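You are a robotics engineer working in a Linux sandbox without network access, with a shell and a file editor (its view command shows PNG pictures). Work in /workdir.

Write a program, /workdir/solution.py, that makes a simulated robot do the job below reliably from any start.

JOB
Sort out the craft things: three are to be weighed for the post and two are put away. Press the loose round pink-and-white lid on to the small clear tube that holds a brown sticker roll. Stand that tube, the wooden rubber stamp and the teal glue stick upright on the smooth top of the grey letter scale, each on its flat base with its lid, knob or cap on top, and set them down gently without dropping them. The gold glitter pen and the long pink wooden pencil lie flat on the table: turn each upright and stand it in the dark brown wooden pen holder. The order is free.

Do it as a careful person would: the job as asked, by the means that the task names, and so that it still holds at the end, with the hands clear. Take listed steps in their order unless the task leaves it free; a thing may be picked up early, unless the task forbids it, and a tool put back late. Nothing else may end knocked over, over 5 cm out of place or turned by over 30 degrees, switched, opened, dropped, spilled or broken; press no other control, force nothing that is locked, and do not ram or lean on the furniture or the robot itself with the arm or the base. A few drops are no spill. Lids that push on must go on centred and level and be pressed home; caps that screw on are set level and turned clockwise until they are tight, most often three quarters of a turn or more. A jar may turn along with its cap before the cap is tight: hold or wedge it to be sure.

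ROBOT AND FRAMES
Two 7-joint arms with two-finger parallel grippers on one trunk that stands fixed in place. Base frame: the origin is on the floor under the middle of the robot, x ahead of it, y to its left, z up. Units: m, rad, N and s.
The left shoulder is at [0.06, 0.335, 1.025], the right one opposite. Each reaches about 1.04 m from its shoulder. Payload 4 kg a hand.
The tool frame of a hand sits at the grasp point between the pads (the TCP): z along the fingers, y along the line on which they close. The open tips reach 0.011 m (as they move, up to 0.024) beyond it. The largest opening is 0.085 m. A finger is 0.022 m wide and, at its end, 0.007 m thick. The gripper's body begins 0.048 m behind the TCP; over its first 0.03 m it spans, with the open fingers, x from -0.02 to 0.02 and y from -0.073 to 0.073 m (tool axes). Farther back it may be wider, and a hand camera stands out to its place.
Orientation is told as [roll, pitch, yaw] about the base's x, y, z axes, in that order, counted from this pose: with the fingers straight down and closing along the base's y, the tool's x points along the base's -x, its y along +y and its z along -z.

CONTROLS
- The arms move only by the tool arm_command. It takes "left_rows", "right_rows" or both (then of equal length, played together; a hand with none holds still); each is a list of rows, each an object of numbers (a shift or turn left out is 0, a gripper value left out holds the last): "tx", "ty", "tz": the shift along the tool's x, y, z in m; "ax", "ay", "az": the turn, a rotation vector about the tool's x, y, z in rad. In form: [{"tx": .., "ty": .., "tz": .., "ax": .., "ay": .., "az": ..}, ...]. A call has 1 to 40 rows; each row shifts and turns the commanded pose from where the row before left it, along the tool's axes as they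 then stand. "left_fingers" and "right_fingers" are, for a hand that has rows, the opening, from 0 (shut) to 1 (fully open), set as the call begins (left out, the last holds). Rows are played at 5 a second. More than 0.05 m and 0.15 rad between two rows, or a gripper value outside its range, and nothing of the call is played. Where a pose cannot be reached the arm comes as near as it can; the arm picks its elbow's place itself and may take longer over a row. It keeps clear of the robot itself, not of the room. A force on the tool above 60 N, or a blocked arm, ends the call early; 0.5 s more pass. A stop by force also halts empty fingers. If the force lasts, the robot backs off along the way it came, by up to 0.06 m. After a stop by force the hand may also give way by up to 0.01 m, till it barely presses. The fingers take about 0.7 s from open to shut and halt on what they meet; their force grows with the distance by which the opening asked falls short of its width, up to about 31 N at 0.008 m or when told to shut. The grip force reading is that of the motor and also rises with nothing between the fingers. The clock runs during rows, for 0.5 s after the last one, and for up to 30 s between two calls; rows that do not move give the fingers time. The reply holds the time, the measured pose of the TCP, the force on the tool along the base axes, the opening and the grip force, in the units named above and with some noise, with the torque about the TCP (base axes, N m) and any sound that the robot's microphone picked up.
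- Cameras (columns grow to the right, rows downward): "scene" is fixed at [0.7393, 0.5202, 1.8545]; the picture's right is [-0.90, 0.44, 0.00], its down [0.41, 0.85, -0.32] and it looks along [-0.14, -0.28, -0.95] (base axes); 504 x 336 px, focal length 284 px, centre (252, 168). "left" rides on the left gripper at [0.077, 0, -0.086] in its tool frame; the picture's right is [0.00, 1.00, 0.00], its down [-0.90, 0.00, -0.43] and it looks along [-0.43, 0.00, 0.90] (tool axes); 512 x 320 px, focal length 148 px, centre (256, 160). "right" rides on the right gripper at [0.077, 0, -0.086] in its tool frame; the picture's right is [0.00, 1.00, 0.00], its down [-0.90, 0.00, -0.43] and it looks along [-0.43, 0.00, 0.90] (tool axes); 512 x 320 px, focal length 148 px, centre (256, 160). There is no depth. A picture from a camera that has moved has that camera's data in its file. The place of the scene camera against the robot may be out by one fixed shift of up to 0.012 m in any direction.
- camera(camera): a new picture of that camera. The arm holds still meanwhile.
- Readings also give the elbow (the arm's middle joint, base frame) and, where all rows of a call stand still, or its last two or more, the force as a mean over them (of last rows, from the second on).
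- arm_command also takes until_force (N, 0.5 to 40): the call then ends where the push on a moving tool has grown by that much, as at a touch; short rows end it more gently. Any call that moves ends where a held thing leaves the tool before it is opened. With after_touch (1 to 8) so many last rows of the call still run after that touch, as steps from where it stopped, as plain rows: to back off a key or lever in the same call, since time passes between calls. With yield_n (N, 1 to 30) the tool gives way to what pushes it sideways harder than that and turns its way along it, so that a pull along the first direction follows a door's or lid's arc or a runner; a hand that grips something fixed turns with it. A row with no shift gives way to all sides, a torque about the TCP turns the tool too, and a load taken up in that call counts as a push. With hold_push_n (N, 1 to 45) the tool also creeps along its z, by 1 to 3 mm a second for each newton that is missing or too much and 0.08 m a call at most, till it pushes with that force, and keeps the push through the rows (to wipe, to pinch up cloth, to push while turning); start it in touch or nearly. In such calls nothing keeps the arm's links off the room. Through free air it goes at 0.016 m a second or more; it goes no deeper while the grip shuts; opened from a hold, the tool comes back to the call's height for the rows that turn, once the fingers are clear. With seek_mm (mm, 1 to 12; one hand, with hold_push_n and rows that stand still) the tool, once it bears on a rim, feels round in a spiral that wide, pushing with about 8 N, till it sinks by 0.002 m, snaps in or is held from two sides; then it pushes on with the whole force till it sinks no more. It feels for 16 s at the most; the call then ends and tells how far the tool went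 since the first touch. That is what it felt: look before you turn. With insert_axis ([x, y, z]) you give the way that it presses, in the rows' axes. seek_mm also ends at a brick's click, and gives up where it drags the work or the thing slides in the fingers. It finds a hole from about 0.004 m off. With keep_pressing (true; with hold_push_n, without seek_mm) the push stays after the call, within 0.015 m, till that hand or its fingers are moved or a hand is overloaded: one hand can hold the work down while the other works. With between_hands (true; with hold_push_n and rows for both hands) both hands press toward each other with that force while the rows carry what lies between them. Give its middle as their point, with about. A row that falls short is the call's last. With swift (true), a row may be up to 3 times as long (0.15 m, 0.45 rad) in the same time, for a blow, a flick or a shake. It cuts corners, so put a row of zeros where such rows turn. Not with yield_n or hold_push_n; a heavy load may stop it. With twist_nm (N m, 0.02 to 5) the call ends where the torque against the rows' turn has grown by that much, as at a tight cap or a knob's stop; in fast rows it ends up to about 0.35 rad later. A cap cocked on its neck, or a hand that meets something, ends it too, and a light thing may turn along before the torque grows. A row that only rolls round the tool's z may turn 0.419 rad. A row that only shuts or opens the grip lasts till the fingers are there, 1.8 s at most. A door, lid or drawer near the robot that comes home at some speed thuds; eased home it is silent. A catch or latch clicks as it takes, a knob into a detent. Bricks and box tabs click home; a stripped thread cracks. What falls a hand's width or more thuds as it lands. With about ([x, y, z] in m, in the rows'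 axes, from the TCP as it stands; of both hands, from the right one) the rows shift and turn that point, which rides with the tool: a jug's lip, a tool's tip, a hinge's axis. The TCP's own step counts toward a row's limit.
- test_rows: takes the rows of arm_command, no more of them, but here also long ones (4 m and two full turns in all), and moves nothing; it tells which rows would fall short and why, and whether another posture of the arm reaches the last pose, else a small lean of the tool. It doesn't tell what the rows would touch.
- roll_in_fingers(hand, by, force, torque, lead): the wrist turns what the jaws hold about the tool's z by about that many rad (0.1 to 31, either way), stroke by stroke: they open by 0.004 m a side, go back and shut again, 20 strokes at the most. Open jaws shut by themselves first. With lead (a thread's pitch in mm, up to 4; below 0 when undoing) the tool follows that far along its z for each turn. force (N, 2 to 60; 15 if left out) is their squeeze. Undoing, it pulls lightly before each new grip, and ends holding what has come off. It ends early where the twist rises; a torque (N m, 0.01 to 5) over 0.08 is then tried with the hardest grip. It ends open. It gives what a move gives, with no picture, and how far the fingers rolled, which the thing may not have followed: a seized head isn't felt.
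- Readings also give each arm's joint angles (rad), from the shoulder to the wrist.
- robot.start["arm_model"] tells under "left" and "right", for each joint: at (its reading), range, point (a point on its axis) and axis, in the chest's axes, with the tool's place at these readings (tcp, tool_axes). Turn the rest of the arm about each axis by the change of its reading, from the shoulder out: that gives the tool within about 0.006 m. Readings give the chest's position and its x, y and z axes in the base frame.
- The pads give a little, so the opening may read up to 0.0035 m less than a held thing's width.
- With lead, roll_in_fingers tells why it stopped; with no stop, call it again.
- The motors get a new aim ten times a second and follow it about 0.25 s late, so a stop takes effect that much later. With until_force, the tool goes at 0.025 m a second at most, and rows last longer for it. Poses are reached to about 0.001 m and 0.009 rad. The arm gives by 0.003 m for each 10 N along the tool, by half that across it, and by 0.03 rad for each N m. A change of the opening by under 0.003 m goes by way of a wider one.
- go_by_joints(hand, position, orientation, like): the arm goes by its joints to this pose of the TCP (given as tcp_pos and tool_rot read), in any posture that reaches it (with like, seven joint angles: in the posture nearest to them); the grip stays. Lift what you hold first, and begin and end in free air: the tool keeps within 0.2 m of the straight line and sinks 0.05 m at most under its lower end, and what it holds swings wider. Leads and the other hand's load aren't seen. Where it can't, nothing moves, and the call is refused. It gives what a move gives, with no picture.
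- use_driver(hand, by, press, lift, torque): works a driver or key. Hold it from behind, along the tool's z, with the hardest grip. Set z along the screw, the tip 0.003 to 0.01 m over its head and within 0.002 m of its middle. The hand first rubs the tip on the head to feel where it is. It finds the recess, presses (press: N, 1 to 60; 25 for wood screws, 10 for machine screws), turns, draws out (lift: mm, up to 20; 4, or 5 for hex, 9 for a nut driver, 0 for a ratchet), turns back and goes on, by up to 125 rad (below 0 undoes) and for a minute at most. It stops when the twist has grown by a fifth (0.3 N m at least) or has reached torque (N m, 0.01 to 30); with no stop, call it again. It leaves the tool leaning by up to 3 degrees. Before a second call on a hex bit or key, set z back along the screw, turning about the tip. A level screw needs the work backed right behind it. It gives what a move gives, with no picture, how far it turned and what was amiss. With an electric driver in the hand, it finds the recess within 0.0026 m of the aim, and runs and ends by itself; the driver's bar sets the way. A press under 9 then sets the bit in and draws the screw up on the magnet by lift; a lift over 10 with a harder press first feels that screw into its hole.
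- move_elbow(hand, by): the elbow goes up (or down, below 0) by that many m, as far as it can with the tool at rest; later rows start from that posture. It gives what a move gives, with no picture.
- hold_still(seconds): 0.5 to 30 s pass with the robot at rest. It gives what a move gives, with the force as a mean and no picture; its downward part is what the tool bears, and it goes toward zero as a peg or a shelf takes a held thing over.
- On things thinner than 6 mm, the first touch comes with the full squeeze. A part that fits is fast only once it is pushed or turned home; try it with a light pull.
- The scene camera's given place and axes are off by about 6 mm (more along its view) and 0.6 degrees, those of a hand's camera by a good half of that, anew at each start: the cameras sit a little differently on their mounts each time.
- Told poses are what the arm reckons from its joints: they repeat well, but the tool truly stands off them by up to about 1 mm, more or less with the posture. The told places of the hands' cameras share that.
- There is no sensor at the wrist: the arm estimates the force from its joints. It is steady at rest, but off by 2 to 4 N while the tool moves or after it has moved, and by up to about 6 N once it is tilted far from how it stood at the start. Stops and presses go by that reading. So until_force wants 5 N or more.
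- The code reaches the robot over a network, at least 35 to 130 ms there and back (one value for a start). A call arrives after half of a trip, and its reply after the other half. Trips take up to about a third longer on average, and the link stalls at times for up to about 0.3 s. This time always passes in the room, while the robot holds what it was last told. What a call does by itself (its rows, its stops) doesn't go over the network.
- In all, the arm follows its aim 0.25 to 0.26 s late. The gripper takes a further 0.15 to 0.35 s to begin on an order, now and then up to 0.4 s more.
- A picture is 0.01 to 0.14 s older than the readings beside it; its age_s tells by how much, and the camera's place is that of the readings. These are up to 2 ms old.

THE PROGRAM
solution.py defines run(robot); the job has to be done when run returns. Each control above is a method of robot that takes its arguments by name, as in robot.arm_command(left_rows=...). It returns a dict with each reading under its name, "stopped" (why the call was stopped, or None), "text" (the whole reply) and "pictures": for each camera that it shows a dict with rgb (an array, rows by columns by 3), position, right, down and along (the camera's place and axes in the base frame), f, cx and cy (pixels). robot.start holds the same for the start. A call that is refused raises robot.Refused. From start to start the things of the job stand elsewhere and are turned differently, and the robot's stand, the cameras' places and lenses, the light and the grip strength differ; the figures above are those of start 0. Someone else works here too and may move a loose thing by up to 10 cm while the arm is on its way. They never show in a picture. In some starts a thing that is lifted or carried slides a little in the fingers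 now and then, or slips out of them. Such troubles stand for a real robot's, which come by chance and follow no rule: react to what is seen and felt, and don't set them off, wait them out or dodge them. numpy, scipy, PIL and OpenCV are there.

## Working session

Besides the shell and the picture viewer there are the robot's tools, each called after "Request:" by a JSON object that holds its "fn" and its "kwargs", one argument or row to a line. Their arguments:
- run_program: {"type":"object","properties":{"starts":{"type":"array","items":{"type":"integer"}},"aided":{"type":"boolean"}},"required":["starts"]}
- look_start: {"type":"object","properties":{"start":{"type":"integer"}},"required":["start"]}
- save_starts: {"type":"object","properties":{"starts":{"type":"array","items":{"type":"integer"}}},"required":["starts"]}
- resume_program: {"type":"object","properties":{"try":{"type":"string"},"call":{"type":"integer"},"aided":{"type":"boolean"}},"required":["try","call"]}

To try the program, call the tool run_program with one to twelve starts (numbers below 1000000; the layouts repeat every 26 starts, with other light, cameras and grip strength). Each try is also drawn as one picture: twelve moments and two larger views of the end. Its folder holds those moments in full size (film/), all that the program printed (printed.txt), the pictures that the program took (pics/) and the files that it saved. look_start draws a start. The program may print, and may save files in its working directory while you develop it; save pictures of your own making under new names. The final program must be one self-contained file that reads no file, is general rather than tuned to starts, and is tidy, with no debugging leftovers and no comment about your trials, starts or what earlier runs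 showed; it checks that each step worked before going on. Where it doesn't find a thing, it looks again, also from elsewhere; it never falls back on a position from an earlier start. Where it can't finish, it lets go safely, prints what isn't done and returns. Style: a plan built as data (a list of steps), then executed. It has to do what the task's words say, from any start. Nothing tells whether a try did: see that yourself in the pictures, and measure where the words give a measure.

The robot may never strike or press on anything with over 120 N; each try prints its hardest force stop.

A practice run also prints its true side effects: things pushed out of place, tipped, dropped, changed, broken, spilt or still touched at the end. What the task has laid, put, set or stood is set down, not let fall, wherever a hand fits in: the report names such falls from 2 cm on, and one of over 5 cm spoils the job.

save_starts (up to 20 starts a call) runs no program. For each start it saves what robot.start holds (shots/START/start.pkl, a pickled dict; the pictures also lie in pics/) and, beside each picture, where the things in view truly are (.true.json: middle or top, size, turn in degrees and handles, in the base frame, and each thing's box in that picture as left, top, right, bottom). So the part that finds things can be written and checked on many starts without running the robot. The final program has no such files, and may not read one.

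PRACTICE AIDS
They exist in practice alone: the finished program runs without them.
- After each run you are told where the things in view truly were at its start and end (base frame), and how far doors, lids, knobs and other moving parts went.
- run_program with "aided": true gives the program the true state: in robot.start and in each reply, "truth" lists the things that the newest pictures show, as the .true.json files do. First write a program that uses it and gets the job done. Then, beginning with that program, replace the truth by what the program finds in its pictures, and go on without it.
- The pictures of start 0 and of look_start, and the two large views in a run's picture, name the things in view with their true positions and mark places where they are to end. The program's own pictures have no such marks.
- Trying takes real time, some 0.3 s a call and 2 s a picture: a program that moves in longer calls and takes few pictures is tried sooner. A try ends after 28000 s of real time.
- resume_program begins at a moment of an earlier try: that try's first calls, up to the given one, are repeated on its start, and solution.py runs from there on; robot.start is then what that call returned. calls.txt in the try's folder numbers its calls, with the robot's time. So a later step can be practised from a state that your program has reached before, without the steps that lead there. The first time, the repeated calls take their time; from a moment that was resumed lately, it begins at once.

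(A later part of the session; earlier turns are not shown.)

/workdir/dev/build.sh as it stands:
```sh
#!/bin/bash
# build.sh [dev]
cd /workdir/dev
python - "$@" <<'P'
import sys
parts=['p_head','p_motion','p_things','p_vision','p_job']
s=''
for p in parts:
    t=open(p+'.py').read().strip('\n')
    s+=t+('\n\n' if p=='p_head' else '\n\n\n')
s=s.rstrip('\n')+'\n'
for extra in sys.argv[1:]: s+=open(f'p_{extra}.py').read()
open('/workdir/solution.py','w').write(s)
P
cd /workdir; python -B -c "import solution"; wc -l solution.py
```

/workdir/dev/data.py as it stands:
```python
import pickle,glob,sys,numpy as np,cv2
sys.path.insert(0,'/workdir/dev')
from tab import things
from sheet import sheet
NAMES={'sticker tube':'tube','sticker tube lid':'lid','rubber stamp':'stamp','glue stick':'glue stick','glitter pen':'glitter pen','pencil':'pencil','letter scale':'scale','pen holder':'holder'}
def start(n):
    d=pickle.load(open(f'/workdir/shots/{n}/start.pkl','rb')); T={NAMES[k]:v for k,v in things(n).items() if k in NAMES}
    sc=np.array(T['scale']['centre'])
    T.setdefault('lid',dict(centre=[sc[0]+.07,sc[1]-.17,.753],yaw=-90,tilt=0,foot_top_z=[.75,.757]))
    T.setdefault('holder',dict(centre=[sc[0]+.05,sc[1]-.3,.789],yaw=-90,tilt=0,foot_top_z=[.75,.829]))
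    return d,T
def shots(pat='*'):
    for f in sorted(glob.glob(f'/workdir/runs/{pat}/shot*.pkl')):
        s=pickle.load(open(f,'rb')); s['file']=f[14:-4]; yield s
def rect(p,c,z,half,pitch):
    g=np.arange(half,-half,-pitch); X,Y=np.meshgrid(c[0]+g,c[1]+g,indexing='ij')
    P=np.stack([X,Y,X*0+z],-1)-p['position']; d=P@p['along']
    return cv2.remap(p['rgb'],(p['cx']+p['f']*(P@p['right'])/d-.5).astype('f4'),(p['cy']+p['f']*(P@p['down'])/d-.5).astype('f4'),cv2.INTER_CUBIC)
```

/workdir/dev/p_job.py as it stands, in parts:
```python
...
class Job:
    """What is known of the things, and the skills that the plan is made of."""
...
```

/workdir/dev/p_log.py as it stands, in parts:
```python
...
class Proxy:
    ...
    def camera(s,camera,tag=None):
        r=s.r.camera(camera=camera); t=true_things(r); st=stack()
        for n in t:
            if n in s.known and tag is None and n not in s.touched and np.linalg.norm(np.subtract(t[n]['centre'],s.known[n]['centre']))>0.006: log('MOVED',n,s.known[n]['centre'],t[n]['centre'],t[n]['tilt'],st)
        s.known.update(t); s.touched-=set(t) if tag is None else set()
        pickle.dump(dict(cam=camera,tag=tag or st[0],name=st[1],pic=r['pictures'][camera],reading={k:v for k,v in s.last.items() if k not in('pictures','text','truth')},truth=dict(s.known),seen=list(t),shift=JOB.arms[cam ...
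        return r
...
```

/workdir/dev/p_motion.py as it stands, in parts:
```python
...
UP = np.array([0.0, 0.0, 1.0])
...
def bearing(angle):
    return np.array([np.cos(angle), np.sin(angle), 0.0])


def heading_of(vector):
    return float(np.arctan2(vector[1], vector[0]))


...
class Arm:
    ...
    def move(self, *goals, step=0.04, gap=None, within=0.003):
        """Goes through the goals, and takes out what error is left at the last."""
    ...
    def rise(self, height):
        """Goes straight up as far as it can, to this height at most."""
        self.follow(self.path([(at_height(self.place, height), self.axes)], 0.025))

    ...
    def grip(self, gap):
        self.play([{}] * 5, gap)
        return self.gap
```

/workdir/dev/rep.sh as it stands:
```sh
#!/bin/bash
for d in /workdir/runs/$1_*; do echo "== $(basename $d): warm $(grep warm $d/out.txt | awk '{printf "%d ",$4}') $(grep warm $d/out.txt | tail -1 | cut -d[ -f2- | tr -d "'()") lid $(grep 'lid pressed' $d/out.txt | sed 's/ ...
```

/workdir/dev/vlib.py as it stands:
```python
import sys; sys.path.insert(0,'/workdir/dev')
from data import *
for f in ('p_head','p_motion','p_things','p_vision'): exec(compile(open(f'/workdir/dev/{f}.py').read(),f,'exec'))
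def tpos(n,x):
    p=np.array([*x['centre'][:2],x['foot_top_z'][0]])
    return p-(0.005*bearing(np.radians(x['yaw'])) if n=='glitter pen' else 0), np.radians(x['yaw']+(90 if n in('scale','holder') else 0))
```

```bash
cd /workdir; dev/build.sh log
```

```text
1101 solution.py
```

Request:
{"fn": "run_program", "kwargs": {
  "starts": [42,40,43,44],
  "aided": true
}}

```text
start 42: the program ran to its end; ended at 368 s after 197 calls; force stops 0; side effects: none; picture: runs/028_start42/film.png
truly, at the start (base frame, m): sticker tube middle [0.65, -0.07, 0.776], turned -90.0 degrees; rubber stamp middle [0.793, 0.41, 0.789], turned -57.0 degrees; letter scale pan top [0.698, 0.1, 0.768], turned -90.0 degrees; glue stick middle [0.625, 0.506, 0.798], turned 6.0 degrees; glitter pen middle [0.561, -0.376, 0.756], turned -62.0 degrees; pen holder top [0.73, -0.2, 0.753], turned -90.0 degrees; pencil middle [0.792, 0.584, 0.754], turned -72.0 degrees; sticker roll middle [0.65, -0.07, 0.776], turned -90.0 degrees; letter scale tare button middle [0.594, 0.045, 0.769], slid to -0.0 (shut 0.0, open 0.002); book charm pen middle [0.738, -0.21, 0.828], turned -160.0 degrees; letter scale middle [0.68, 0.1, 0.759], turned -90.0 degrees; gel pen middle [0.74, -0.233, 0.824], turned 170.0 degrees; pen holder middle [0.73, -0.2, 0.789], turned -90.0 degrees; sticker tube lid middle [0.75, -0.07, 0.753], turned -90.0 degrees
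truly, at the end (base frame, m): sticker tube middle [0.7, 0.061, 0.794], turned -82.0 degrees; rubber stamp middle [0.726, 0.124, 0.807], turned -81.0 degrees; letter scale pan top [0.698, 0.1, 0.768], turned -90.0 degrees; glue stick middle [0.661, 0.13, 0.816], turned -30.0 degrees; glitter pen middle [0.734, -0.169, 0.821], turned -160.0 degrees; pen holder top [0.728, -0.2, 0.753], turned -88.0 degrees; pencil middle [0.715, -0.163, 0.848], turned -90.0 degrees
truly, parts that move: letter scale tare button slides from 0 (shut) to 2 (open) mm: -0 at the start, -0 to -0 on the way, -0 at the end; stapler arm turns from 0 (shut) to 9 (open) degrees: -0 at the start, -0 to -0 on the way, -0 at the end; pen button slides from 0 (shut) to 4 (open) mm: -0 at the start, -0 to -0 on the way, -0 at the end

start 40: the program ran to its end; ended at 606 s after 365 calls; force stops 0; side effects: pencil leans, it doesn't stand upright; picture: runs/028_start40/film.png
truly, at the start (base frame, m): sticker tube middle [0.65, -0.12, 0.776], turned -90.0 degrees; rubber stamp middle [0.784, 0.379, 0.789], turned -147.0 degrees; letter scale pan top [0.698, 0.05, 0.768], turned -90.0 degrees; glue stick middle [0.619, 0.173, 0.798], turned -158.0 degrees; glitter pen middle [0.692, -0.387, 0.756], turned 54.0 degrees; pen holder top [0.73, -0.25, 0.753], turned -90.0 degrees; pencil middle [0.573, 0.455, 0.754], turned -90.0 degrees; book charm pen middle [0.738, -0.26, 0.828], turned -160.0 degrees; sticker roll middle [0.65, -0.12, 0.776], turned -90.0 degrees; gel pen middle [0.74, -0.283, 0.824], turned 170.0 degrees; pen holder middle [0.73, -0.25, 0.789], turned -90.0 degrees; letter scale tare button middle [0.594, -0.005, 0.769], slid to -0.0 (shut 0.0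, open 0.002); letter scale middle [0.68, 0.05, 0.759], turned -90.0 degrees; sticker tube lid middle [0.75, -0.12, 0.753], turned -90.0 degrees
truly, at the end (base frame, m): sticker tube middle [0.698, 0.009, 0.794], turned -82.0 degrees; rubber stamp middle [0.726, 0.071, 0.807], turned -171.0 degrees; letter scale pan top [0.698, 0.05, 0.768], turned -90.0 degrees; glue stick middle [0.66, 0.082, 0.816], turned -164.0 degrees; glitter pen middle [0.737, -0.221, 0.82], turned -167.0 degrees; pen holder top [0.73, -0.251, 0.753], turned -90.0 degrees; pencil middle [0.724, -0.222, 0.827], turned -74.0 degrees
truly, parts that move: letter scale tare button slides from 0 (shut) to 2 (open) mm: -0 at the start, -0 to -0 on the way, -0 at the end; stapler arm turns from 0 (shut) to 9 (open) degrees: -0 at the start, -0 to -0 on the way, -0 at the end; pen button slides from 0 (shut) to 4 (open) mm: -0 at the start, -0 to -0 on the way, -0 at the end; print key slides from 0 (shut) to 2 (open) mm: -0 at the start, -0 to -0 on the way, -0 at the end

start 43: the program ran to its end; ended at 334 s after 189 calls; force stops 0; side effects: none; picture: runs/028_start43/film.png
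truly, at the start (base frame, m): sticker tube middle [0.6, -0.07, 0.776], turned -90.0 degrees; rubber stamp middle [0.681, 0.469, 0.789], turned 92.0 degrees; letter scale pan top [0.648, 0.1, 0.768], turned -90.0 degrees; glue stick middle [0.655, 0.219, 0.798], turned -128.0 degrees; glitter pen middle [0.689, -0.374, 0.756], turned -91.0 degrees; pen holder top [0.68, -0.2, 0.753], turned -90.0 degrees; pencil middle [0.678, 0.343, 0.754], turned 22.0 degrees; letter scale middle [0.63, 0.1, 0.759], turned -90.0 degrees; letter scale tare button middle [0.544, 0.045, 0.769], slid to -0.0 (shut 0.0, open 0.002); book charm pen middle [0.688, -0.209, 0.828], turned -160.0 degrees; sticker roll middle [0.6, -0.07, 0.776], turned -90.0 degrees; gel pen middle [0.69, -0.233, 0.824], turned 170.0 degrees; pen holder middle [0.68, -0.2, 0.789], turned -90.0 degrees; sticker tube lid middle [0.7, -0.07, 0.753], turned -90.0 degrees
truly, at the end (base frame, m): sticker tube middle [0.649, 0.054, 0.794], turned -83.0 degrees; rubber stamp middle [0.678, 0.123, 0.807], turned 60.0 degrees; letter scale pan top [0.648, 0.1, 0.768], turned -90.0 degrees; glue stick middle [0.61, 0.129, 0.816], turned -139.0 degrees; glitter pen middle [0.688, -0.171, 0.821], turned -160.0 degrees; pen holder top [0.68, -0.2, 0.753], turned -90.0 degrees; pencil middle [0.698, -0.178, 0.846], turned 21.0 degrees
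truly, parts that move: letter scale tare button slides from 0 (shut) to 2 (open) mm: -0 at the start, -0 to -0 on the way, -0 at the end; stapler arm turns from 0 (shut) to 9 (open) degrees: -0 at the start, -0 to -0 on the way, -0 at the end; pen button slides from 0 (shut) to 4 (open) mm: -0 at the start, -0 to -0 on the way, -0 at the end

start 44: the program ran to its end; ended at 331 s after 192 calls; force stops 0; side effects: none; picture: runs/028_start44/film.png
truly, at the start (base frame, m): sticker tube middle [0.65, -0.17, 0.776], turned -90.0 degrees; rubber stamp middle [0.782, 0.214, 0.789], turned -25.0 degrees; letter scale pan top [0.698, 0.0, 0.768], turned -90.0 degrees; glue stick middle [0.72, 0.338, 0.798], turned 53.0 degrees; glitter pen middle [0.72, -0.423, 0.756], turned -43.0 degrees; pen holder top [0.73, -0.3, 0.753], turned -90.0 degrees; pencil middle [0.668, 0.45, 0.754], turned 158.0 degrees; sticker roll middle [0.65, -0.17, 0.776], turned -90.0 degrees; book charm pen middle [0.738, -0.31, 0.828], turned -160.0 degrees; letter scale tare button middle [0.594, -0.055, 0.769], slid to -0.0 (shut 0.0, open 0.002); gel pen middle [0.74, -0.333, 0.824], turned 170.0 degrees; pen holder middle [0.73, -0.3, 0.789], turned -90.0 degrees; sticker tube lid middle [0.75, -0.17, 0.753], turned -90.0 degrees; letter scale middle [0.68, 0.0, 0.759], turned -90.0 degrees
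truly, at the end (base frame, m): sticker tube middle [0.698, -0.044, 0.794], turned -81.0 degrees; rubber stamp middle [0.727, 0.019, 0.807], turned -40.0 degrees; letter scale pan top [0.698, 0.0, 0.768], turned -90.0 degrees; glue stick middle [0.662, 0.029, 0.816], turned 25.0 degrees; glitter pen middle [0.737, -0.27, 0.821], turned -161.0 degrees; pen holder top [0.73, -0.3, 0.753], turned -90.0 degrees; pencil middle [0.747, -0.277, 0.846], turned -159.0 degrees
truly, parts that move: letter scale tare button slides from 0 (shut) to 2 (open) mm: -0 at the start, -0 to -0 on the way, -0 at the end; stapler arm turns from 0 (shut) to 9 (open) degrees: -0 at the start, -0 to -0 on the way, -0 at the end; pen button slides from 0 (shut) to 4 (open) mm: -0 at the start, -0 to -0 on the way, -0 at the end
```

```bash
cd /workdir; dev/rep.sh 028 40; cat runs/028_start40/out.txt | cut -c1-220
```

```text
== 028_start40: warm 0 0 446 452 456 464 458 468 477 477  gli, [7, 30, 31], 81, -167.0, pen, [-6, 29, 38], 126, -74.0, cha, [8, -12, 39], 76, -157.0] lid  [ 0.  0. 30.] 
 197.6 #41 MOVED pencil [0.573, 0.455, 0.754] [0.562, 0.428, 0.753] 27 ('pick<stow', 'pencil')
stand the pencil in the holder: the pencil is no longer under the hand
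 204.8 #42 MOVED pencil [0.562, 0.428, 0.753] [0.556, 0.407, 0.753] 30 ('locate<stow', 'holder')
stand the pencil in the holder: the pencil is nowhere to be seen
 481.5 #109 MOVED pencil [0.718, -0.219, 0.828] [0.724, -0.222, 0.827] 126 ('locate', 'holder')
stand the pencil in the holder: the pencil is nowhere to be seen
Not done: stand the pencil in the holder
== 028_start42: warm 0 0 510 494 690 731 671  gli, [6, 31, 32], 84, -160.0, pen, [-13, 37, 59], 95, -90.0, cha, [7, 1, 36], 80, -132.0] lid  [ 0.  0. 29.] 
== 028_start43: warm 29 0 428 430 819 816 803  gli, [8, 29, 32], 82, -160.0, pen, [18, 22, 57], 83, 21.0, cha, [8, -9, 39], 74, -157.0] lid  [ 0.  0. 29.] 
 125.8 #26 HEARD ['heard: pop'] ('grip<pick', 'closed tube')
== 028_start44: warm 3 0 517 531 916 910 908  gli, [7, 30, 32], 77, -161.0, pen, [17, 23, 57], 84, -159.0, cha, [8, -9, 39], 74, -159.0] lid  [ 0.  0. 29.] 
  12.0 #1 sketch []
  25.0 #2 loc scale left [-0.7 -3.3] -0.4
  36.8 #5 shift left [-3.  -1.4  0. ]
  44.7 #6 loc scale right [ 5.8 -0.8] -0.4
  54.5 #9 shift right [-2.7  5.5  0. ]
  59.2 #10 loc holder right [-0.5  1.3] -1.2
  59.2 #10 warm 0 [('cha', [8, -10, 39], 74, -160.0)]
  61.7 #11 loc glitter pen right [-0.7  3. ] -0.2
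  64.4 #12 loc tube right [-0.2  1.4] 0
  65.9 #13 loc lid right [0.2 1.4] 0
  72.4 #14 loc glue stick left [ 1.2 -0. ] 0
  74.8 #15 loc stamp left [ 0.4 -0.6] -0.1
  77.0 #16 loc pencil left [ 0.8 -1.5] 0.5
  83.2 #17 loc tube right [-0.3  1.4] 0
  84.7 #18 loc lid right [0.1 1.8] 0
  91.8 #20 held lid gripped gap 0.034 [-0.6  0.6 21.7] [0.75, -0.119, 0.754] tilt 0 off tube [100.   1. -22.]
  93.0 #21 held lid check gap 0.034 [-1.1 -0.5 21.4] [0.75, -0.118, 0.774] tilt 0 off tube [100.   2.  -2.]
  95.6 #22 held lid check gap 0.034 [-1.1  0.7 21.8] [0.649, -0.119, 0.826] tilt 0 off tube [-1.  1. 50.]
 101.2 #22 HEARD ['heard: snap'] ('touch<close_tube', None)
 101.2 #23 held lid pressed gap 0.034 [-1.   0.7 21.7] [0.651, -0.119, 0.806] tilt 0 off tube [ 0.  0. 30.]
 107.8 #24 loc scale right [0.3 2.1] -0.4
 109.8 #25 loc closed tube right [0.2 2. ] 0
 116.3 #27 held closed tube gripped gap 0.0331 [0.6 0.5 3.9] [0.65, -0.118, 0.777] tilt 0
 117.7 #28 held closed tube check gap 0.0331 [0.2 0.3 3.3] [0.65, -0.118, 0.811] tilt 0
 119.7 #29 held closed tube check gap 0.0331 [0.7 0.4 4.1] [0.697, 0.01, 0.81] tilt 0
 123.3 #30 held closed tube check gap 0.0331 [0.3 0.3 3.6] [0.698, 0.009, 0.794] tilt 0
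 131.6 #32 loc holder right [-0.4  1.7] -0.8
 131.6 #32 warm 0 [('cha', [8, -10, 39], 74, -160.0)]
 134.4 #33 loc glitter pen right [-1.2  2.2] -2.2
 144.2 #35 held glitter pen gripped gap 0.0108 [-41.    0.6  24.5] [0.69, -0.386, 0.756] tilt 0
 145.6 #36 held glitter pen check gap 0.0108 [-41.9   0.5  24.5] [0.691, -0.385, 0.786] tilt 0
 156.8 #37 held glitter pen check gap 0.0108 [-40.5  -0.1  23.2] [0.756, -0.219, 0.983] tilt 85
 166.9 #38 held glitter pen check gap 0.0104 [-40.4   0.   23.4] [0.73, -0.22, 0.826] tilt 85
 185.6 #39 loc holder right [-0.  1.] -0.8
 185.6 #39 warm 446 [('gli', [7, 29, 31], 80, -170.0), ('cha', [8, -9, 39], 74, -158.0)]
 187.0 #40 loc holder right [-0.2  1.2] -0.7
 187.0 #40 warm 452 [('gli', [7, 29, 31], 80, -170.0), ('cha', [8, -9, 39], 74, -158.0)]
 192.8 #41 loc pencil left [ 1.4 -1. ] 0.6
 197.6 #41 MOVED pencil [0.573, 0.455, 0.754] [0.562, 0.428, 0.753] 27 ('pick<stow', 'pencil')
stand the pencil in the holder: the pencil is no longer under the hand
 204.8 #42 MOVED pencil [0.562, 0.428, 0.753] [0.556, 0.407, 0.753] 30 ('locate<stow', 'holder')
 204.8 #43 loc holder right [-0.2  1.2] -0.8
 204.8 #43 warm 456 [('gli', [7, 29, 31], 80, -170.0), ('cha', [8, -9, 39], 74, -158.0)]
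 212.5 #45 loc pencil left [ 0.5 -2.1] 0.1
 221.7 #47 held pencil gripped gap 0.0029 [-66.7   0.1  34.3] [0.557, 0.407, 0.753] tilt 28
 222.9 #47 STOPPED stopped in row 3 (left hand): the held thing left the tool; the commanded pose is now the measured one ('stow', 'pencil')
stand the pencil in the holder: the left arm fell short (stopped in row 3 (left hand): the held thing left the tool; the commanded pose is now the measured one)
 235.9 #48 loc holder right [-0.2  1.3] -0.8
 235.9 #48 warm 464 [('gli', [7, 29, 31], 80, -170.0), ('cha', [8, -9, 39], 74, -158.0)]
 242.4 #49 loc pencil left [ 1.2 -2.1] -0.5
 251.7 #51 held pencil gripped gap 0.0068 [-67.8   0.1  26.9] [0.561, 0.407, 0.756] tilt 3
 253.1 #52 held pencil check gap 0.0068 [-67.9  -0.4  26.4] [0.56, 0.407, 0.787] tilt 3
 262.8 #53 held pencil check gap 0.0068 [-68.9  -1.   27.7] [0.76, -0.224, 1.008] tilt 88
 271.4 #54 held pencil check gap 0.0068 [-68.3   0.1  27.1] [0.738, -0.233, 0.853] tilt 88
 287.9 #55 loc holder right [-0.5  1.5] -0.7
 287.9 #55 warm 458 [('gli', [7, 30, 31], 81, -170.0), ('pen', [-12, 31, 39], 130, -68.0), ('cha', [8, -8, 39], 74, -157.0)]
 289.3 #56 loc holder right [-0.2  1.2] -0.8
 289.3 #56 warm 468 [('gli', [7, 30, 31], 81, -170.0), ('pen', [-12, 31, 39], 130, -68.0), ('cha', [8, -8, 39], 74, -157.0)]
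stand the pencil in the holder: the pencil is nowhere to be seen
 412.9 #93 loc scale left [ 1.2 -0.2] -0.3
 416.4 #94 loc stamp left [ 0.9 -0.2] -0.3
 423.2 #96 held stamp gripped gap 0.0308 [-10.1   0.2  25.1] [0.784, 0.379, 0.789] tilt 0
 424.6 #97 held stamp check gap 0.0308 [-10.1   0.3  24.9] [0.784, 0.379, 0.823] tilt 1
 427.8 #98 held stamp check gap 0.0308 [-10.2  -0.4  24.6] [0.727, 0.072, 0.822] tilt 0
 431.5 #99 held stamp check gap 0.0308 [-10.7  -0.5  24.8] [0.726, 0.072, 0.807] tilt 0
 445.3 #101 loc scale right [0.6 2. ] -0.4
 452.6 #102 loc glue stick left [1.2 0. ] 0
 459.7 #104 held glue stick gripped gap 0.0248 [-8.6 -0.1 20.2] [0.619, 0.174, 0.799] tilt 0
 461.1 #105 held glue stick check gap 0.0248 [-8.3 -0.4 21. ] [0.62, 0.174, 0.833] tilt 0
 462.5 #106 held glue stick check gap 0.0248 [-8.7  0.2 21. ] [0.659, 0.082, 0.832] tilt 1
 466.0 #107 held glue stick check gap 0.0248 [-7.8 -0.3 20.6] [0.661, 0.082, 0.817] tilt 0
 481.5 #109 MOVED pencil [0.718, -0.219, 0.828] [0.724, -0.222, 0.827] 126 ('locate', 'holder')
 481.5 #110 loc holder right [0.5 1. ] -0.4
 481.5 #110 warm 477 [('gli', [7, 30, 31], 81, -167.0), ('pen', [-6, 29, 38], 126, -74.0), ('cha', [8, -12, 39], 76, -157.0)]
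 482.8 #111 loc holder right [0.3 1. ] -0.5
 482.8 #111 warm 477 [('gli', [7, 30, 31], 81, -167.0), ('pen', [-6, 29, 38], 126, -74.0), ('cha', [8, -12, 39], 76, -157.0)]
stand the pencil in the holder: the pencil is nowhere to be seen
Not done: stand the pencil in the holder
```

View /workdir/runs/028_start40/film.png

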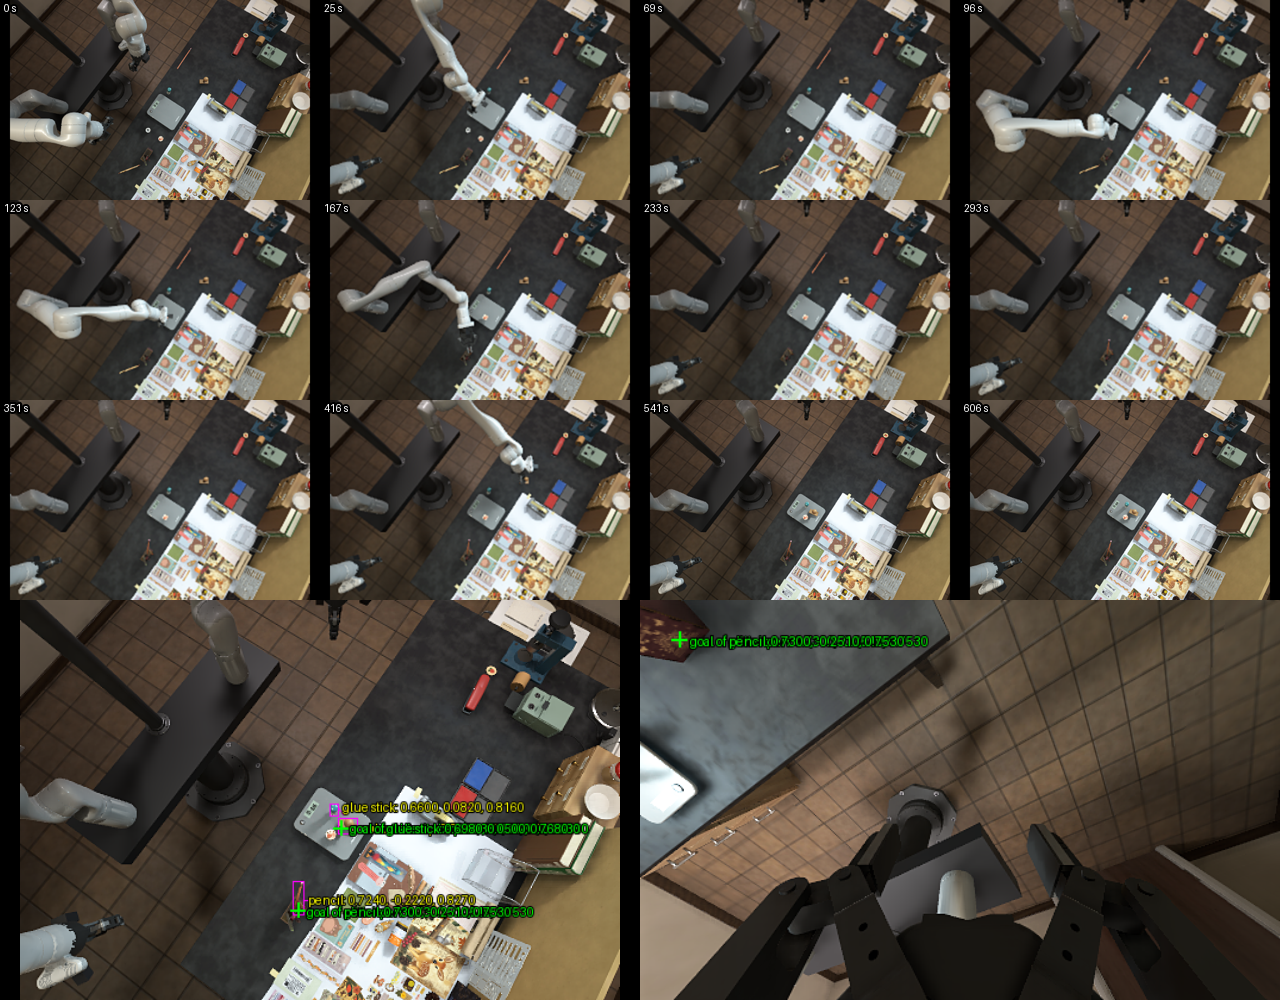

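```bash
cd /workdir; grep -v " loc " runs/028_start42/out.txt | cut -c1-200; echo; grep -v " loc " runs/028_start43/out.txt | cut -c1-200; grep -n "pencil check" runs/028_start44/out.txt; grep -h "pencil check" runs/020_*/out.txt | awk 'NR%3==0'
```

```text
  12.0 #1 sketch []
  37.0 #5 shift left [0.1 3.  0. ]
  57.1 #9 shift right [-1.2  0.4  0. ]
  61.9 #10 warm 0 [('cha', [8, -10, 39], 74, -160.0)]
 100.1 #20 held lid gripped gap 0.034 [ 1.5  0.8 21.7] [0.75, -0.069, 0.754] tilt 1 off tube [100.   1. -22.]
 101.5 #21 held lid check gap 0.034 [ 1.2  0.8 22.3] [0.75, -0.069, 0.773] tilt 1 off tube [100.   1.  -3.]
 103.4 #22 held lid check gap 0.034 [ 0.6  0.7 22.2] [0.649, -0.07, 0.826] tilt 1 off tube [-1.  0. 50.]
 110.2 #22 HEARD ['heard: snap'] ('touch<close_tube', None)
 110.2 #23 held lid pressed gap 0.034 [ 0.5  0.7 22.6] [0.652, -0.069, 0.805] tilt 0 off tube [ 0.  0. 29.]
 139.2 #27 held closed tube gripped gap 0.0332 [2.6 0.7 4.7] [0.652, -0.067, 0.776] tilt 0
 140.9 #28 held closed tube check gap 0.0332 [2.3 0.2 5.2] [0.652, -0.067, 0.81] tilt 0
 143.0 #29 held closed tube check gap 0.0332 [2.3 1.3 4.7] [0.699, 0.06, 0.809] tilt 0
 146.8 #30 held closed tube check gap 0.0332 [3.1 0.7 4.8] [0.7, 0.061, 0.794] tilt 0
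 168.4 #32 warm 0 [('cha', [8, -10, 39], 74, -160.0)]
 181.9 #35 held glitter pen gripped gap 0.0107 [-44.6  -0.4  23.5] [0.56, -0.377, 0.756] tilt 1
 183.4 #36 held glitter pen check gap 0.0107 [-43.4   0.1  23.1] [0.559, -0.376, 0.787] tilt 1
 195.4 #37 held glitter pen check gap 0.0107 [-43.4  -0.3  24.1] [0.754, -0.172, 0.979] tilt 86
 205.0 #38 held glitter pen check gap 0.0107 [-43.4   0.2  24. ] [0.73, -0.174, 0.822] tilt 86
 225.3 #39 warm 510 [('gli', [7, 30, 31], 85, -158.0), ('cha', [8, -9, 39], 74, -157.0)]
 227.0 #40 warm 494 [('gli', [7, 30, 31], 85, -158.0), ('cha', [8, -9, 39], 74, -157.0)]
 247.4 #43 held pencil gripped gap 0.0076 [-70.9  -0.1  25.8] [0.791, 0.583, 0.758] tilt 14
 248.9 #44 held pencil check gap 0.0076 [-70.4   0.5  25.4] [0.791, 0.583, 0.788] tilt 14
 259.6 #45 held pencil check gap 0.0076 [-69.8   0.   25.1] [0.755, -0.173, 1.009] tilt 81
 268.2 #46 held pencil check gap 0.0076 [-68.8   1.2  25.6] [0.733, -0.182, 0.852] tilt 80
 285.1 #47 warm 690 [('gli', [6, 31, 32], 84, -160.0), ('pen', [-13, 37, 59], 95, -90.0), ('cha', [7, 1, 36], 80, -132.0)]
 303.9 #51 held stamp gripped gap 0.0313 [-8.5  1.3 26. ] [0.793, 0.41, 0.789] tilt 0
 305.5 #52 held stamp check gap 0.0313 [-8.5  1.3 25.8] [0.793, 0.41, 0.823] tilt 0
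 308.6 #53 held stamp check gap 0.0313 [-8.   1.7 26.2] [0.726, 0.123, 0.822] tilt 0
 312.3 #54 held stamp check gap 0.0313 [-8.8  0.9 25.9] [0.726, 0.124, 0.807] tilt 0
 329.1 #59 held glue stick gripped gap 0.0248 [-8.4  1.3 22.8] [0.625, 0.506, 0.798] tilt 0
 330.6 #60 held glue stick check gap 0.0248 [-7.9  0.6 22.3] [0.625, 0.507, 0.832] tilt 0
 334.6 #61 held glue stick check gap 0.0248 [-7.9  1.1 22.4] [0.66, 0.131, 0.833] tilt 0
 338.5 #62 held glue stick check gap 0.0248 [-7.3  1.2 21.9] [0.661, 0.13, 0.817] tilt 0
 353.4 #65 warm 731 [('gli', [6, 31, 32], 84, -160.0), ('pen', [-13, 37, 59], 95, -90.0), ('cha', [7, 1, 36], 80, -132.0)]
 354.9 #66 warm 671 [('gli', [6, 31, 32], 84, -160.0), ('pen', [-13, 37, 59], 95, -90.0), ('cha', [7, 1, 36], 80, -132.0)]
The job is done.

  10.3 #1 sketch []
  33.7 #5 shift left [ 2.2 -2.1  0. ]
  51.1 #9 shift right [-3.9 -2.5  0. ]
  55.9 #10 warm 29 [('cha', [8, -9, 39], 74, -160.0)]
  89.0 #20 held lid gripped gap 0.0335 [-0.9  0.7 20.7] [0.701, -0.071, 0.754] tilt 0 off tube [101.  -1. -22.]
  90.2 #21 held lid check gap 0.0335 [-1.2  0.9 20.5] [0.701, -0.071, 0.775] tilt 0 off tube [101.  -1.  -1.]
  92.8 #22 held lid check gap 0.0335 [-1.5  0.9 21.3] [0.602, -0.07, 0.825] tilt 0 off tube [ 2.  0. 49.]
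  98.8 #22 HEARD ['heard: snap'] ('touch<close_tube', None)
  98.8 #23 held lid pressed gap 0.0335 [-1.8  1.1 21. ] [0.602, -0.07, 0.805] tilt 0 off tube [ 0.  0. 29.]
 125.8 #26 HEARD ['heard: pop'] ('grip<pick', 'closed tube')
 125.8 #27 held closed tube gripped gap 0.0328 [-1.2  0.4  2.6] [0.602, -0.071, 0.777] tilt 0
 127.2 #28 held closed tube check gap 0.0328 [-0.2  0.3  2.8] [0.603, -0.071, 0.812] tilt 0
 129.0 #29 held closed tube check gap 0.0328 [-1.3  0.7  2.8] [0.647, 0.055, 0.81] tilt 0
 132.6 #30 held closed tube check gap 0.0328 [-1.   1.   2.8] [0.649, 0.054, 0.794] tilt 0
 134.7 #30 HEARD ['heard: snap'] ('grip<let_go', 'closed tube')
 151.5 #32 warm 0 [('cha', [8, -9, 39], 74, -160.0)]
 163.6 #35 held glitter pen gripped gap 0.0108 [-33.1  -0.3  15.9] [0.69, -0.374, 0.756] tilt 1
 165.0 #36 held glitter pen check gap 0.0108 [-32.8   0.7  15.9] [0.691, -0.373, 0.787] tilt 1
 175.9 #37 held glitter pen check gap 0.0108 [-32.    0.   16.6] [0.707, -0.172, 0.98] tilt 84
 184.4 #38 held glitter pen check gap 0.0108 [-31.4   0.2  16.1] [0.684, -0.173, 0.824] tilt 83
 203.5 #39 warm 428 [('gli', [8, 28, 32], 82, -163.0), ('cha', [8, -9, 39], 74, -158.0)]
 204.9 #40 warm 430 [('gli', [8, 28, 32], 82, -163.0), ('cha', [8, -9, 39], 74, -158.0)]
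 221.3 #43 held pencil gripped gap 0.0068 [-72.1  -1.4  27.4] [0.678, 0.34, 0.756] tilt 4
 222.7 #44 held pencil check gap 0.0068 [-72.3  -1.4  27.8] [0.678, 0.341, 0.785] tilt 5
 230.5 #45 held pencil check gap 0.0068 [-72.9  -0.2  27.4] [0.71, -0.175, 1.005] tilt 86
 239.2 #46 held pencil check gap 0.0068 [-73.7   0.8  26.8] [0.688, -0.183, 0.849] tilt 87
 255.6 #47 warm 819 [('gli', [8, 29, 32], 82, -160.0), ('pen', [18, 22, 57], 83, 21.0), ('cha', [8, -9, 39], 74, -157.0)]
 274.7 #51 held stamp gripped gap 0.0312 [-9.9 -0.5 24.5] [0.681, 0.468, 0.789] tilt 0
 276.1 #52 held stamp check gap 0.0312 [-9.4 -1.2 24.3] [0.681, 0.468, 0.824] tilt 0
 281.1 #53 held stamp check gap 0.0312 [-9.6 -0.8 25.2] [0.678, 0.122, 0.822] tilt 0
 284.5 #54 held stamp check gap 0.0312 [-9.7 -1.1 25.3] [0.678, 0.123, 0.807] tilt 0
 299.7 #59 held glue stick gripped gap 0.0248 [-8.9 -1.1 22.5] [0.655, 0.217, 0.798] tilt 0
 301.3 #60 held glue stick check gap 0.0248 [-8.5 -0.4 22. ] [0.655, 0.217, 0.832] tilt 0
 302.7 #61 held glue stick check gap 0.0248 [-8.8 -0.5 21.7] [0.61, 0.129, 0.833] tilt 0
 306.4 #62 held glue stick check gap 0.0248 [-8.4 -0.3 21.5] [0.611, 0.128, 0.817] tilt 0
 320.0 #65 warm 816 [('gli', [8, 29, 32], 82, -160.0), ('pen', [18, 22, 57], 83, 21.0), ('cha', [8, -9, 39], 74, -157.0)]
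 321.4 #66 warm 803 [('gli', [8, 29, 32], 82, -160.0), ('pen', [18, 22, 57], 83, 21.0), ('cha', [8, -9, 39], 74, -157.0)]
The job is done.
40: 209.1 #44 held pencil check gap 0.0067 [-67.8   0.1  29.1] [0.668, 0.45, 0.784] tilt 0
41: 217.6 #45 held pencil check gap 0.0067 [-68.    0.1  28.8] [0.762, -0.277, 1.01] tilt 86
42: 226.1 #46 held pencil check gap 0.0067 [-67.4  -0.4  29.1] [0.739, -0.283, 0.854] tilt 86
 233.3 #46 held pencil check gap 0.0068 [-70.6  -0.1  28.7] [0.687, -0.234, 0.851] tilt 86
 256.7 #50 held pencil check gap 0.0069 [-71.   -0.4  28.8] [0.737, -0.284, 0.851] tilt 85
 212.8 #46 held pencil check gap 0.0066 [-72.9   0.2  28.7] [0.737, -0.236, 0.849] tilt 86
 277.5 #67 held pencil check gap 0.0069 [-70.2   0.4  29.1] [0.686, -0.236, 0.851] tilt 86
```

View /workdir/runs/028_start43/film.png

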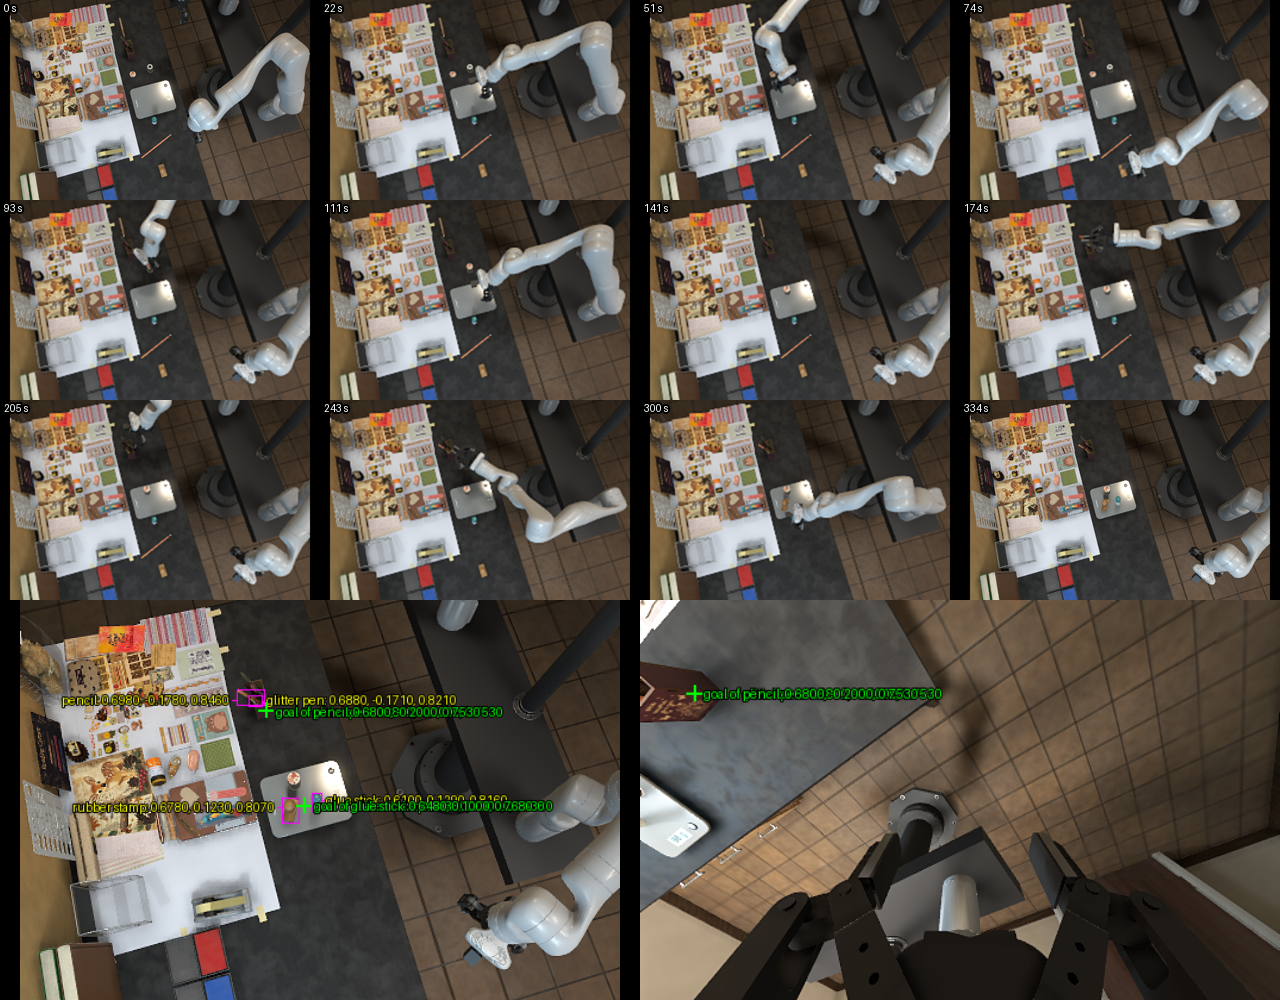

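```bash
cd /workdir; awk '$0 ~ / 2[6-8][0-9]\./' runs/028_start40/calls.txt | cut -c1-200 | head -30; echo; awk '$0 ~ / 2[6-8][0-9]\./' runs/028_start42/calls.txt | cut -c1-200 | head -30; grep -n -A12 "self.let_go(arm, 0.01)" dev/p_job.v2; cat dev/t34.py
```

```text
147 261.8 s arm_command
148 262.8 s arm_command
149 262.9 s camera
150 264.4 s arm_command
151 271.4 s arm_command
152 271.4 s camera
153 273.4 s arm_command
154 274.9 s arm_command
155 276.1 s arm_command
156 277.6 s arm_command
157 278.9 s move_elbow
158 284.0 s go_by_joints
159 287.9 s arm_command
160 288.0 s camera
161 289.3 s arm_command
162 289.3 s camera

132 261.4 s arm_command
133 268.2 s arm_command
134 268.3 s camera
135 270.4 s arm_command
136 272.0 s arm_command
137 273.2 s arm_command
138 274.6 s arm_command
139 276.6 s move_elbow
140 281.8 s go_by_joints
141 285.1 s arm_command
142 285.2 s camera
143 289.4 s arm_command
274:        self.let_go(arm, 0.01)
275-        self.filled[name] = area if self.filled else 0.0
276-        self.things[name] = replace(holder, blocks=[(-length / 7, (slot + 0.007) * self.half, length / 9, 0.008, 0.005, length)])
277-        arm.move((arm.place - 0.06 * ahead, axes), step=0.015)
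278-        arm.move((at_height(arm.place, 1.0), attitude(arm.outward(arm.place), 1.4 - pitch)))
279-
280-    def stowed(self, name, _):
281-        if name in self.filled and self.locate_holder()[1] < self.filled[name] + 7e-5:
282-            del self.filled[name], self.things[name]
283-        return name in self.filled
284-
285-    def close_tube(self):
286-        """Presses the lid on to the tube till it snaps home."""
from vlib import *
for s in shots(sys.argv[1]):
    k=int(s['file'][-3:])
    if int(sys.argv[2])<=k<=int(sys.argv[3]):
        r=s['reading']; a=s['cam'] if s['cam']!='scene' else 'right'
        print(k,s['tag'],s['name'],r['time_s'],r[a+'_tcp_pos'],r[a+'_tool_rot'],r[a+'_joint angles'],r[a+'_elbow'],r[a+'_wrist_force'],r[a+'_finger_gap'],r['stopped'])
```

```bash
cd /workdir; cat > dev/p_exp.py <<'E'


def run(robot):
    import pickle
    job=Job(robot); arm=job.arms['left']; n=[0]
    def look(tag):
        r=robot.camera(camera='left'); t=r['truth']; t=t['things'] if isinstance(t,dict) else t
        r2=robot.camera(camera='scene'); t2=r2['truth']; t2=t2['things'] if isinstance(t2,dict) else t2
        print(tag,arm.place,round(arm.gap,4),arm.reading['left_wrist_force'],[(x['name'],x['centre'],x['tilt']) for x in {y['name']:y for y in t+t2}.values() if 'centre' in x and x['name'] in('pencil','pen holder','book charm pen')])
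    axes=arm.axes; ahead=bearing(heading_of(axes[:,2])); print(axes.round(2),arm.joints)
    look('start')
    arm.grip(arm.gap+0.01); look('open')
    arm.move((arm.place-0.06*ahead+0.012*UP,axes),step=0.015); look('back')
    arm.rise(1.0); look('rise')
E
dev/build.sh exp
```

```text
1028 solution.py
```

Request:
{"fn": "resume_program", "kwargs": {
  "try": "028_start40",
  "call": 152,
  "aided": true
}}

```text
start 40: the program ran to its end; ended at 277 s after 11 calls; force stops 0; side effects: pencil leans, it doesn't stand upright; picture: runs/029_start40/film.png
truly, at the start (base frame, m): sticker tube middle [0.65, -0.12, 0.776], turned -90.0 degrees; rubber stamp middle [0.784, 0.379, 0.789], turned -147.0 degrees; letter scale pan top [0.698, 0.05, 0.768], turned -90.0 degrees; glue stick middle [0.619, 0.173, 0.798], turned -158.0 degrees; glitter pen middle [0.692, -0.387, 0.756], turned 54.0 degrees; pen holder top [0.73, -0.25, 0.753], turned -90.0 degrees; pencil middle [0.573, 0.455, 0.754], turned -90.0 degrees; book charm pen middle [0.738, -0.26, 0.828], turned -160.0 degrees; sticker roll middle [0.65, -0.12, 0.776], turned -90.0 degrees; gel pen middle [0.74, -0.283, 0.824], turned 170.0 degrees; pen holder middle [0.73, -0.25, 0.789], turned -90.0 degrees; letter scale tare button middle [0.594, -0.005, 0.769], slid to -0.0 (shut 0.0, open 0.002); letter scale middle [0.68, 0.05, 0.759], turned -90.0 degrees; sticker tube lid middle [0.75, -0.12, 0.753], turned -90.0 degrees
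truly, at the end (base frame, m): rubber stamp middle [0.784, 0.379, 0.789], turned -147.0 degrees; letter scale pan top [0.698, 0.05, 0.768], turned -90.0 degrees; glue stick middle [0.619, 0.173, 0.798], turned -158.0 degrees; glitter pen middle [0.737, -0.22, 0.82], turned -169.0 degrees; pen holder top [0.73, -0.25, 0.753], turned -90.0 degrees; pencil middle [0.718, -0.219, 0.828], turned -68.0 degrees; book charm pen middle [0.738, -0.258, 0.828], turned -156.0 degrees; gel pen middle [0.74, -0.283, 0.824], turned 169.0 degrees; pen holder middle [0.73, -0.25, 0.789], turned -90.0 degrees; sticker tube lid middle [0.698, 0.009, 0.824], turned -82.0 degrees; letter scale tare button middle [0.594, -0.005, 0.769], slid to -0.0 (shut 0.0, open 0.002); wrapped craft mat middle [0.881, -0.139, 0.751], turned -91.0 degrees; bear sticky note pack middle [0.876, -0.23, 0.752], turned -90.0 degrees; letter scale middle [0.68, 0.05, 0.759], turned -90.0 degrees; zebra bookmark middle [0.883, -0.022, 0.765], turned -90.0 degrees; cat index tab pack middle [0.896, -0.307, 0.752], turned -89.0 degrees
truly, parts that move: letter scale tare button slides from 0 (shut) to 2 (open) mm: -0 at the start, -0 to -0 on the way, -0 at the end; stapler arm turns from 0 (shut) to 9 (open) degrees: -0 at the start, -0 to -0 on the way, -0 at the end; top pedestal drawer slides from 0 (shut) to 455 (open) mm: 0 at the start, 0 to 0 on the way, 0 at the end
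[[ 0.23 -0.78  0.58]
 [-0.03 -0.61 -0.79]
 [ 0.97  0.16 -0.16]] [0.061, 1.429, -1.115, 1.309, 0.278, -0.403, 0.759]
start [ 0.7379 -0.2136  0.9239] 0.0068 [-1.1, 1.7, -0.4] [('pen holder', [0.73, -0.25, 0.789], 0), ('pencil', [0.738, -0.233, 0.853], 88), ('book charm pen', [0.738, -0.259, 0.828], 74)]
open [ 0.7378 -0.2136  0.9239] 0.0167 [-1.3, 1.1, -1.2] [('pen holder', [0.73, -0.25, 0.789], 0), ('pencil', [0.741, -0.232, 0.849], 88), ('book charm pen', [0.738, -0.259, 0.828], 74)]
back [ 0.7019 -0.1653  0.9363] 0.0167 [-2.2, 0.1, -1.6] [('pen holder', [0.73, -0.25, 0.789], 0), ('pencil', [0.718, -0.219, 0.828], 129), ('book charm pen', [0.738, -0.258, 0.828], 74)]
rise [ 0.7021 -0.1652  1.0005] 0.0167 [-2.1, 1.1, -3.4] [('pen holder', [0.73, -0.25, 0.789], 0), ('pencil', [0.718, -0.219, 0.828], 129), ('book charm pen', [0.738, -0.258, 0.828], 74)]
```

```bash
cd /workdir/dev; export OMP_NUM_THREADS=1 OPENBLAS_NUM_THREADS=1; python t34.py 028_start40 44 52; python t34.py 028_start42 41 44; python t34.py 028_start43 41 44; sed -n 120,140p ../runs/028_start40/calls.txt; cat vlib.py
```

```text
44 locate<pick pencil 212.5 [0.5177, 0.4046, 0.8988] [0.002, 0.447, -3.14] [-0.346, 0.335, -0.145, 2.133, -0.194, 0.244, 0.396] [0.1881, 0.382, 1.4219] [-2.0, 1.3, -0.9] 0.0851 None
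45 pick<stow pencil 217.3 [0.5566, 0.4769, 0.806] [-0.004, -0.099, -1.569] [-0.138, 0.792, 0.351, 1.539, -0.428, 0.93, -0.904] [0.358, 0.377, 1.3189] [-0.2, 0.6, 0.3] 0.0288 None
46 gripped pencil 221.7 [0.5565, 0.4768, 0.7805] [0.012, -0.1, -1.571] [-0.152, 0.826, 0.328, 1.571, -0.454, 0.852, -0.873] [0.3662, 0.383, 1.3081] [-1.1, 0.2, 6.3] 0.0029 None
47 locate<stow holder 235.9 [0.692, -0.2488, 0.8992] [0.003, 0.443, 3.129] [0.127, 0.642, -0.059, 1.553, 0.23, 0.522, -0.354] [0.3101, -0.3028, 1.362] [-0.9, 2.1, 0.9] 0.0851 None
48 locate<pick pencil 242.4 [0.5191, 0.4031, 0.8993] [0.004, 0.443, -3.14] [-0.258, 0.332, -0.04, 2.129, -0.337, 0.264, 0.532] [0.1909, 0.3699, 1.423] [-1.8, 0.6, -1.3] 0.0851 None
49 pick<stow pencil 247.2 [0.5614, 0.4777, 0.8052] [-0.002, -0.096, -1.576] [-0.066, 0.82, 0.476, 1.525, -0.529, 0.969, -0.826] [0.369, 0.3557, 1.3099] [-0.6, -0.3, 0.0] 0.0288 None
50 gripped pencil 251.7 [0.5617, 0.4771, 0.7762] [0.002, -0.097, -1.583] [-0.08, 0.864, 0.45, 1.545, -0.555, 0.906, -0.794] [0.3801, 0.362, 1.2959] [-0.6, 0.6, -0.6] 0.0068 None
51 check pencil 253.1 [0.5612, 0.4771, 0.8067] [0.002, -0.097, -1.583] [-0.068, 0.815, 0.471, 1.529, -0.527, 0.967, -0.82] [0.3668, 0.357, 1.311] [-0.3, 0.8, -2.9] 0.0068 None
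52 check pencil 262.8 [0.7587, -0.2049, 1.0797] [0.777, 1.339, 2.997] [0.077, 1.121, -1.035, 1.213, 0.068, -0.18, 0.675] [0.436, 0.3089, 1.2131] [-3.4, 1.5, -2.5] 0.0068 None
41 pick<stow pencil 239.3 [0.7627, 0.6514, 0.8056] [0.199, -0.098, -1.259] [-0.421, 1.286, 0.358, 0.407, -0.492, 1.304, -1.307] [0.427, 0.4999, 1.1411] [-0.6, 1.0, -1.0] 0.0288 None
42 gripped pencil 247.4 [0.7638, 0.6509, 0.7764] [0.201, -0.096, -1.259] [-0.414, 1.312, 0.353, 0.443, -0.494, 1.241, -1.293] [0.4308, 0.499, 1.13] [-1.1, 0.9, 0.4] 0.0076 None
43 check pencil 248.9 [0.7635, 0.6503, 0.8058] [0.201, -0.098, -1.259] [-0.419, 1.286, 0.354, 0.408, -0.487, 1.302, -1.309] [0.427, 0.4991, 1.141] [-0.2, 0.8, -0.9] 0.0076 None
44 check pencil 259.6 [0.7536, -0.1573, 1.0815] [0.663, 1.337, 3.036] [0.031, 1.03, -1.011, 1.398, -0.243, -0.389, 0.89] [0.418, 0.327, 1.2461] [-0.7, 2.6, -1.1] 0.0076 None
41 pick<stow pencil 216.0 [0.7469, 0.3705, 0.8064] [0.0, -0.098, -2.745] [-0.049, 1.281, 0.157, 0.384, -0.178, 1.573, -0.288] [0.4629, 0.355, 1.1438] [-0.7, 0.5, -1.5] 0.0291 None
42 gripped pencil 221.3 [0.7472, 0.3678, 0.7759] [-0.002, -0.102, -2.74] [-0.044, 1.314, 0.155, 0.408, -0.18, 1.522, -0.291] [0.467, 0.353, 1.131] [0.7, -1.1, 2.6] 0.0068 None
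43 check pencil 222.7 [0.7474, 0.3689, 0.8053] [-0.003, -0.102, -2.74] [-0.047, 1.295, 0.155, 0.36, -0.176, 1.59, -0.298] [0.4641, 0.3549, 1.1389] [-0.3, 0.6, -2.4] 0.0068 None
44 check pencil 230.5 [0.71, -0.1558, 1.0805] [0.775, 1.339, 3.016] [-0.01, 0.963, -0.935, 1.51, 0.25, -0.356, 0.36] [0.403, 0.342, 1.269] [-2.1, -1.5, 1.3] 0.0068 None
120 212.5 s arm_command
121 212.5 s camera
122 217.3 s arm_command
123 217.3 s camera
124 218.5 s arm_command
125 219.6 s arm_command
126 221.7 s arm_command
127 221.8 s camera
128 222.9 s arm_command
129 224.2 s arm_command
130 226.6 s arm_command
131 228.7 s arm_command
132 230.3 s arm_command
133 232.6 s arm_command
134 235.9 s arm_command
135 235.9 s camera
136 240.0 s arm_command
137 242.4 s arm_command
138 242.4 s camera
139 247.2 s arm_command
140 247.3 s camera
import sys; sys.path.insert(0,'/workdir/dev')
from data import *
for f in ('p_head','p_motion','p_things','p_vision'): exec(compile(open(f'/workdir/dev/{f}.py').read(),f,'exec'))
def tpos(n,x):
    p=np.array([*x['centre'][:2],x['foot_top_z'][0]])
    return p-(0.005*bearing(np.radians(x['yaw'])) if n=='glitter pen' else 0), np.radians(x['yaw']+(90 if n in('scale','holder') else 0))
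```

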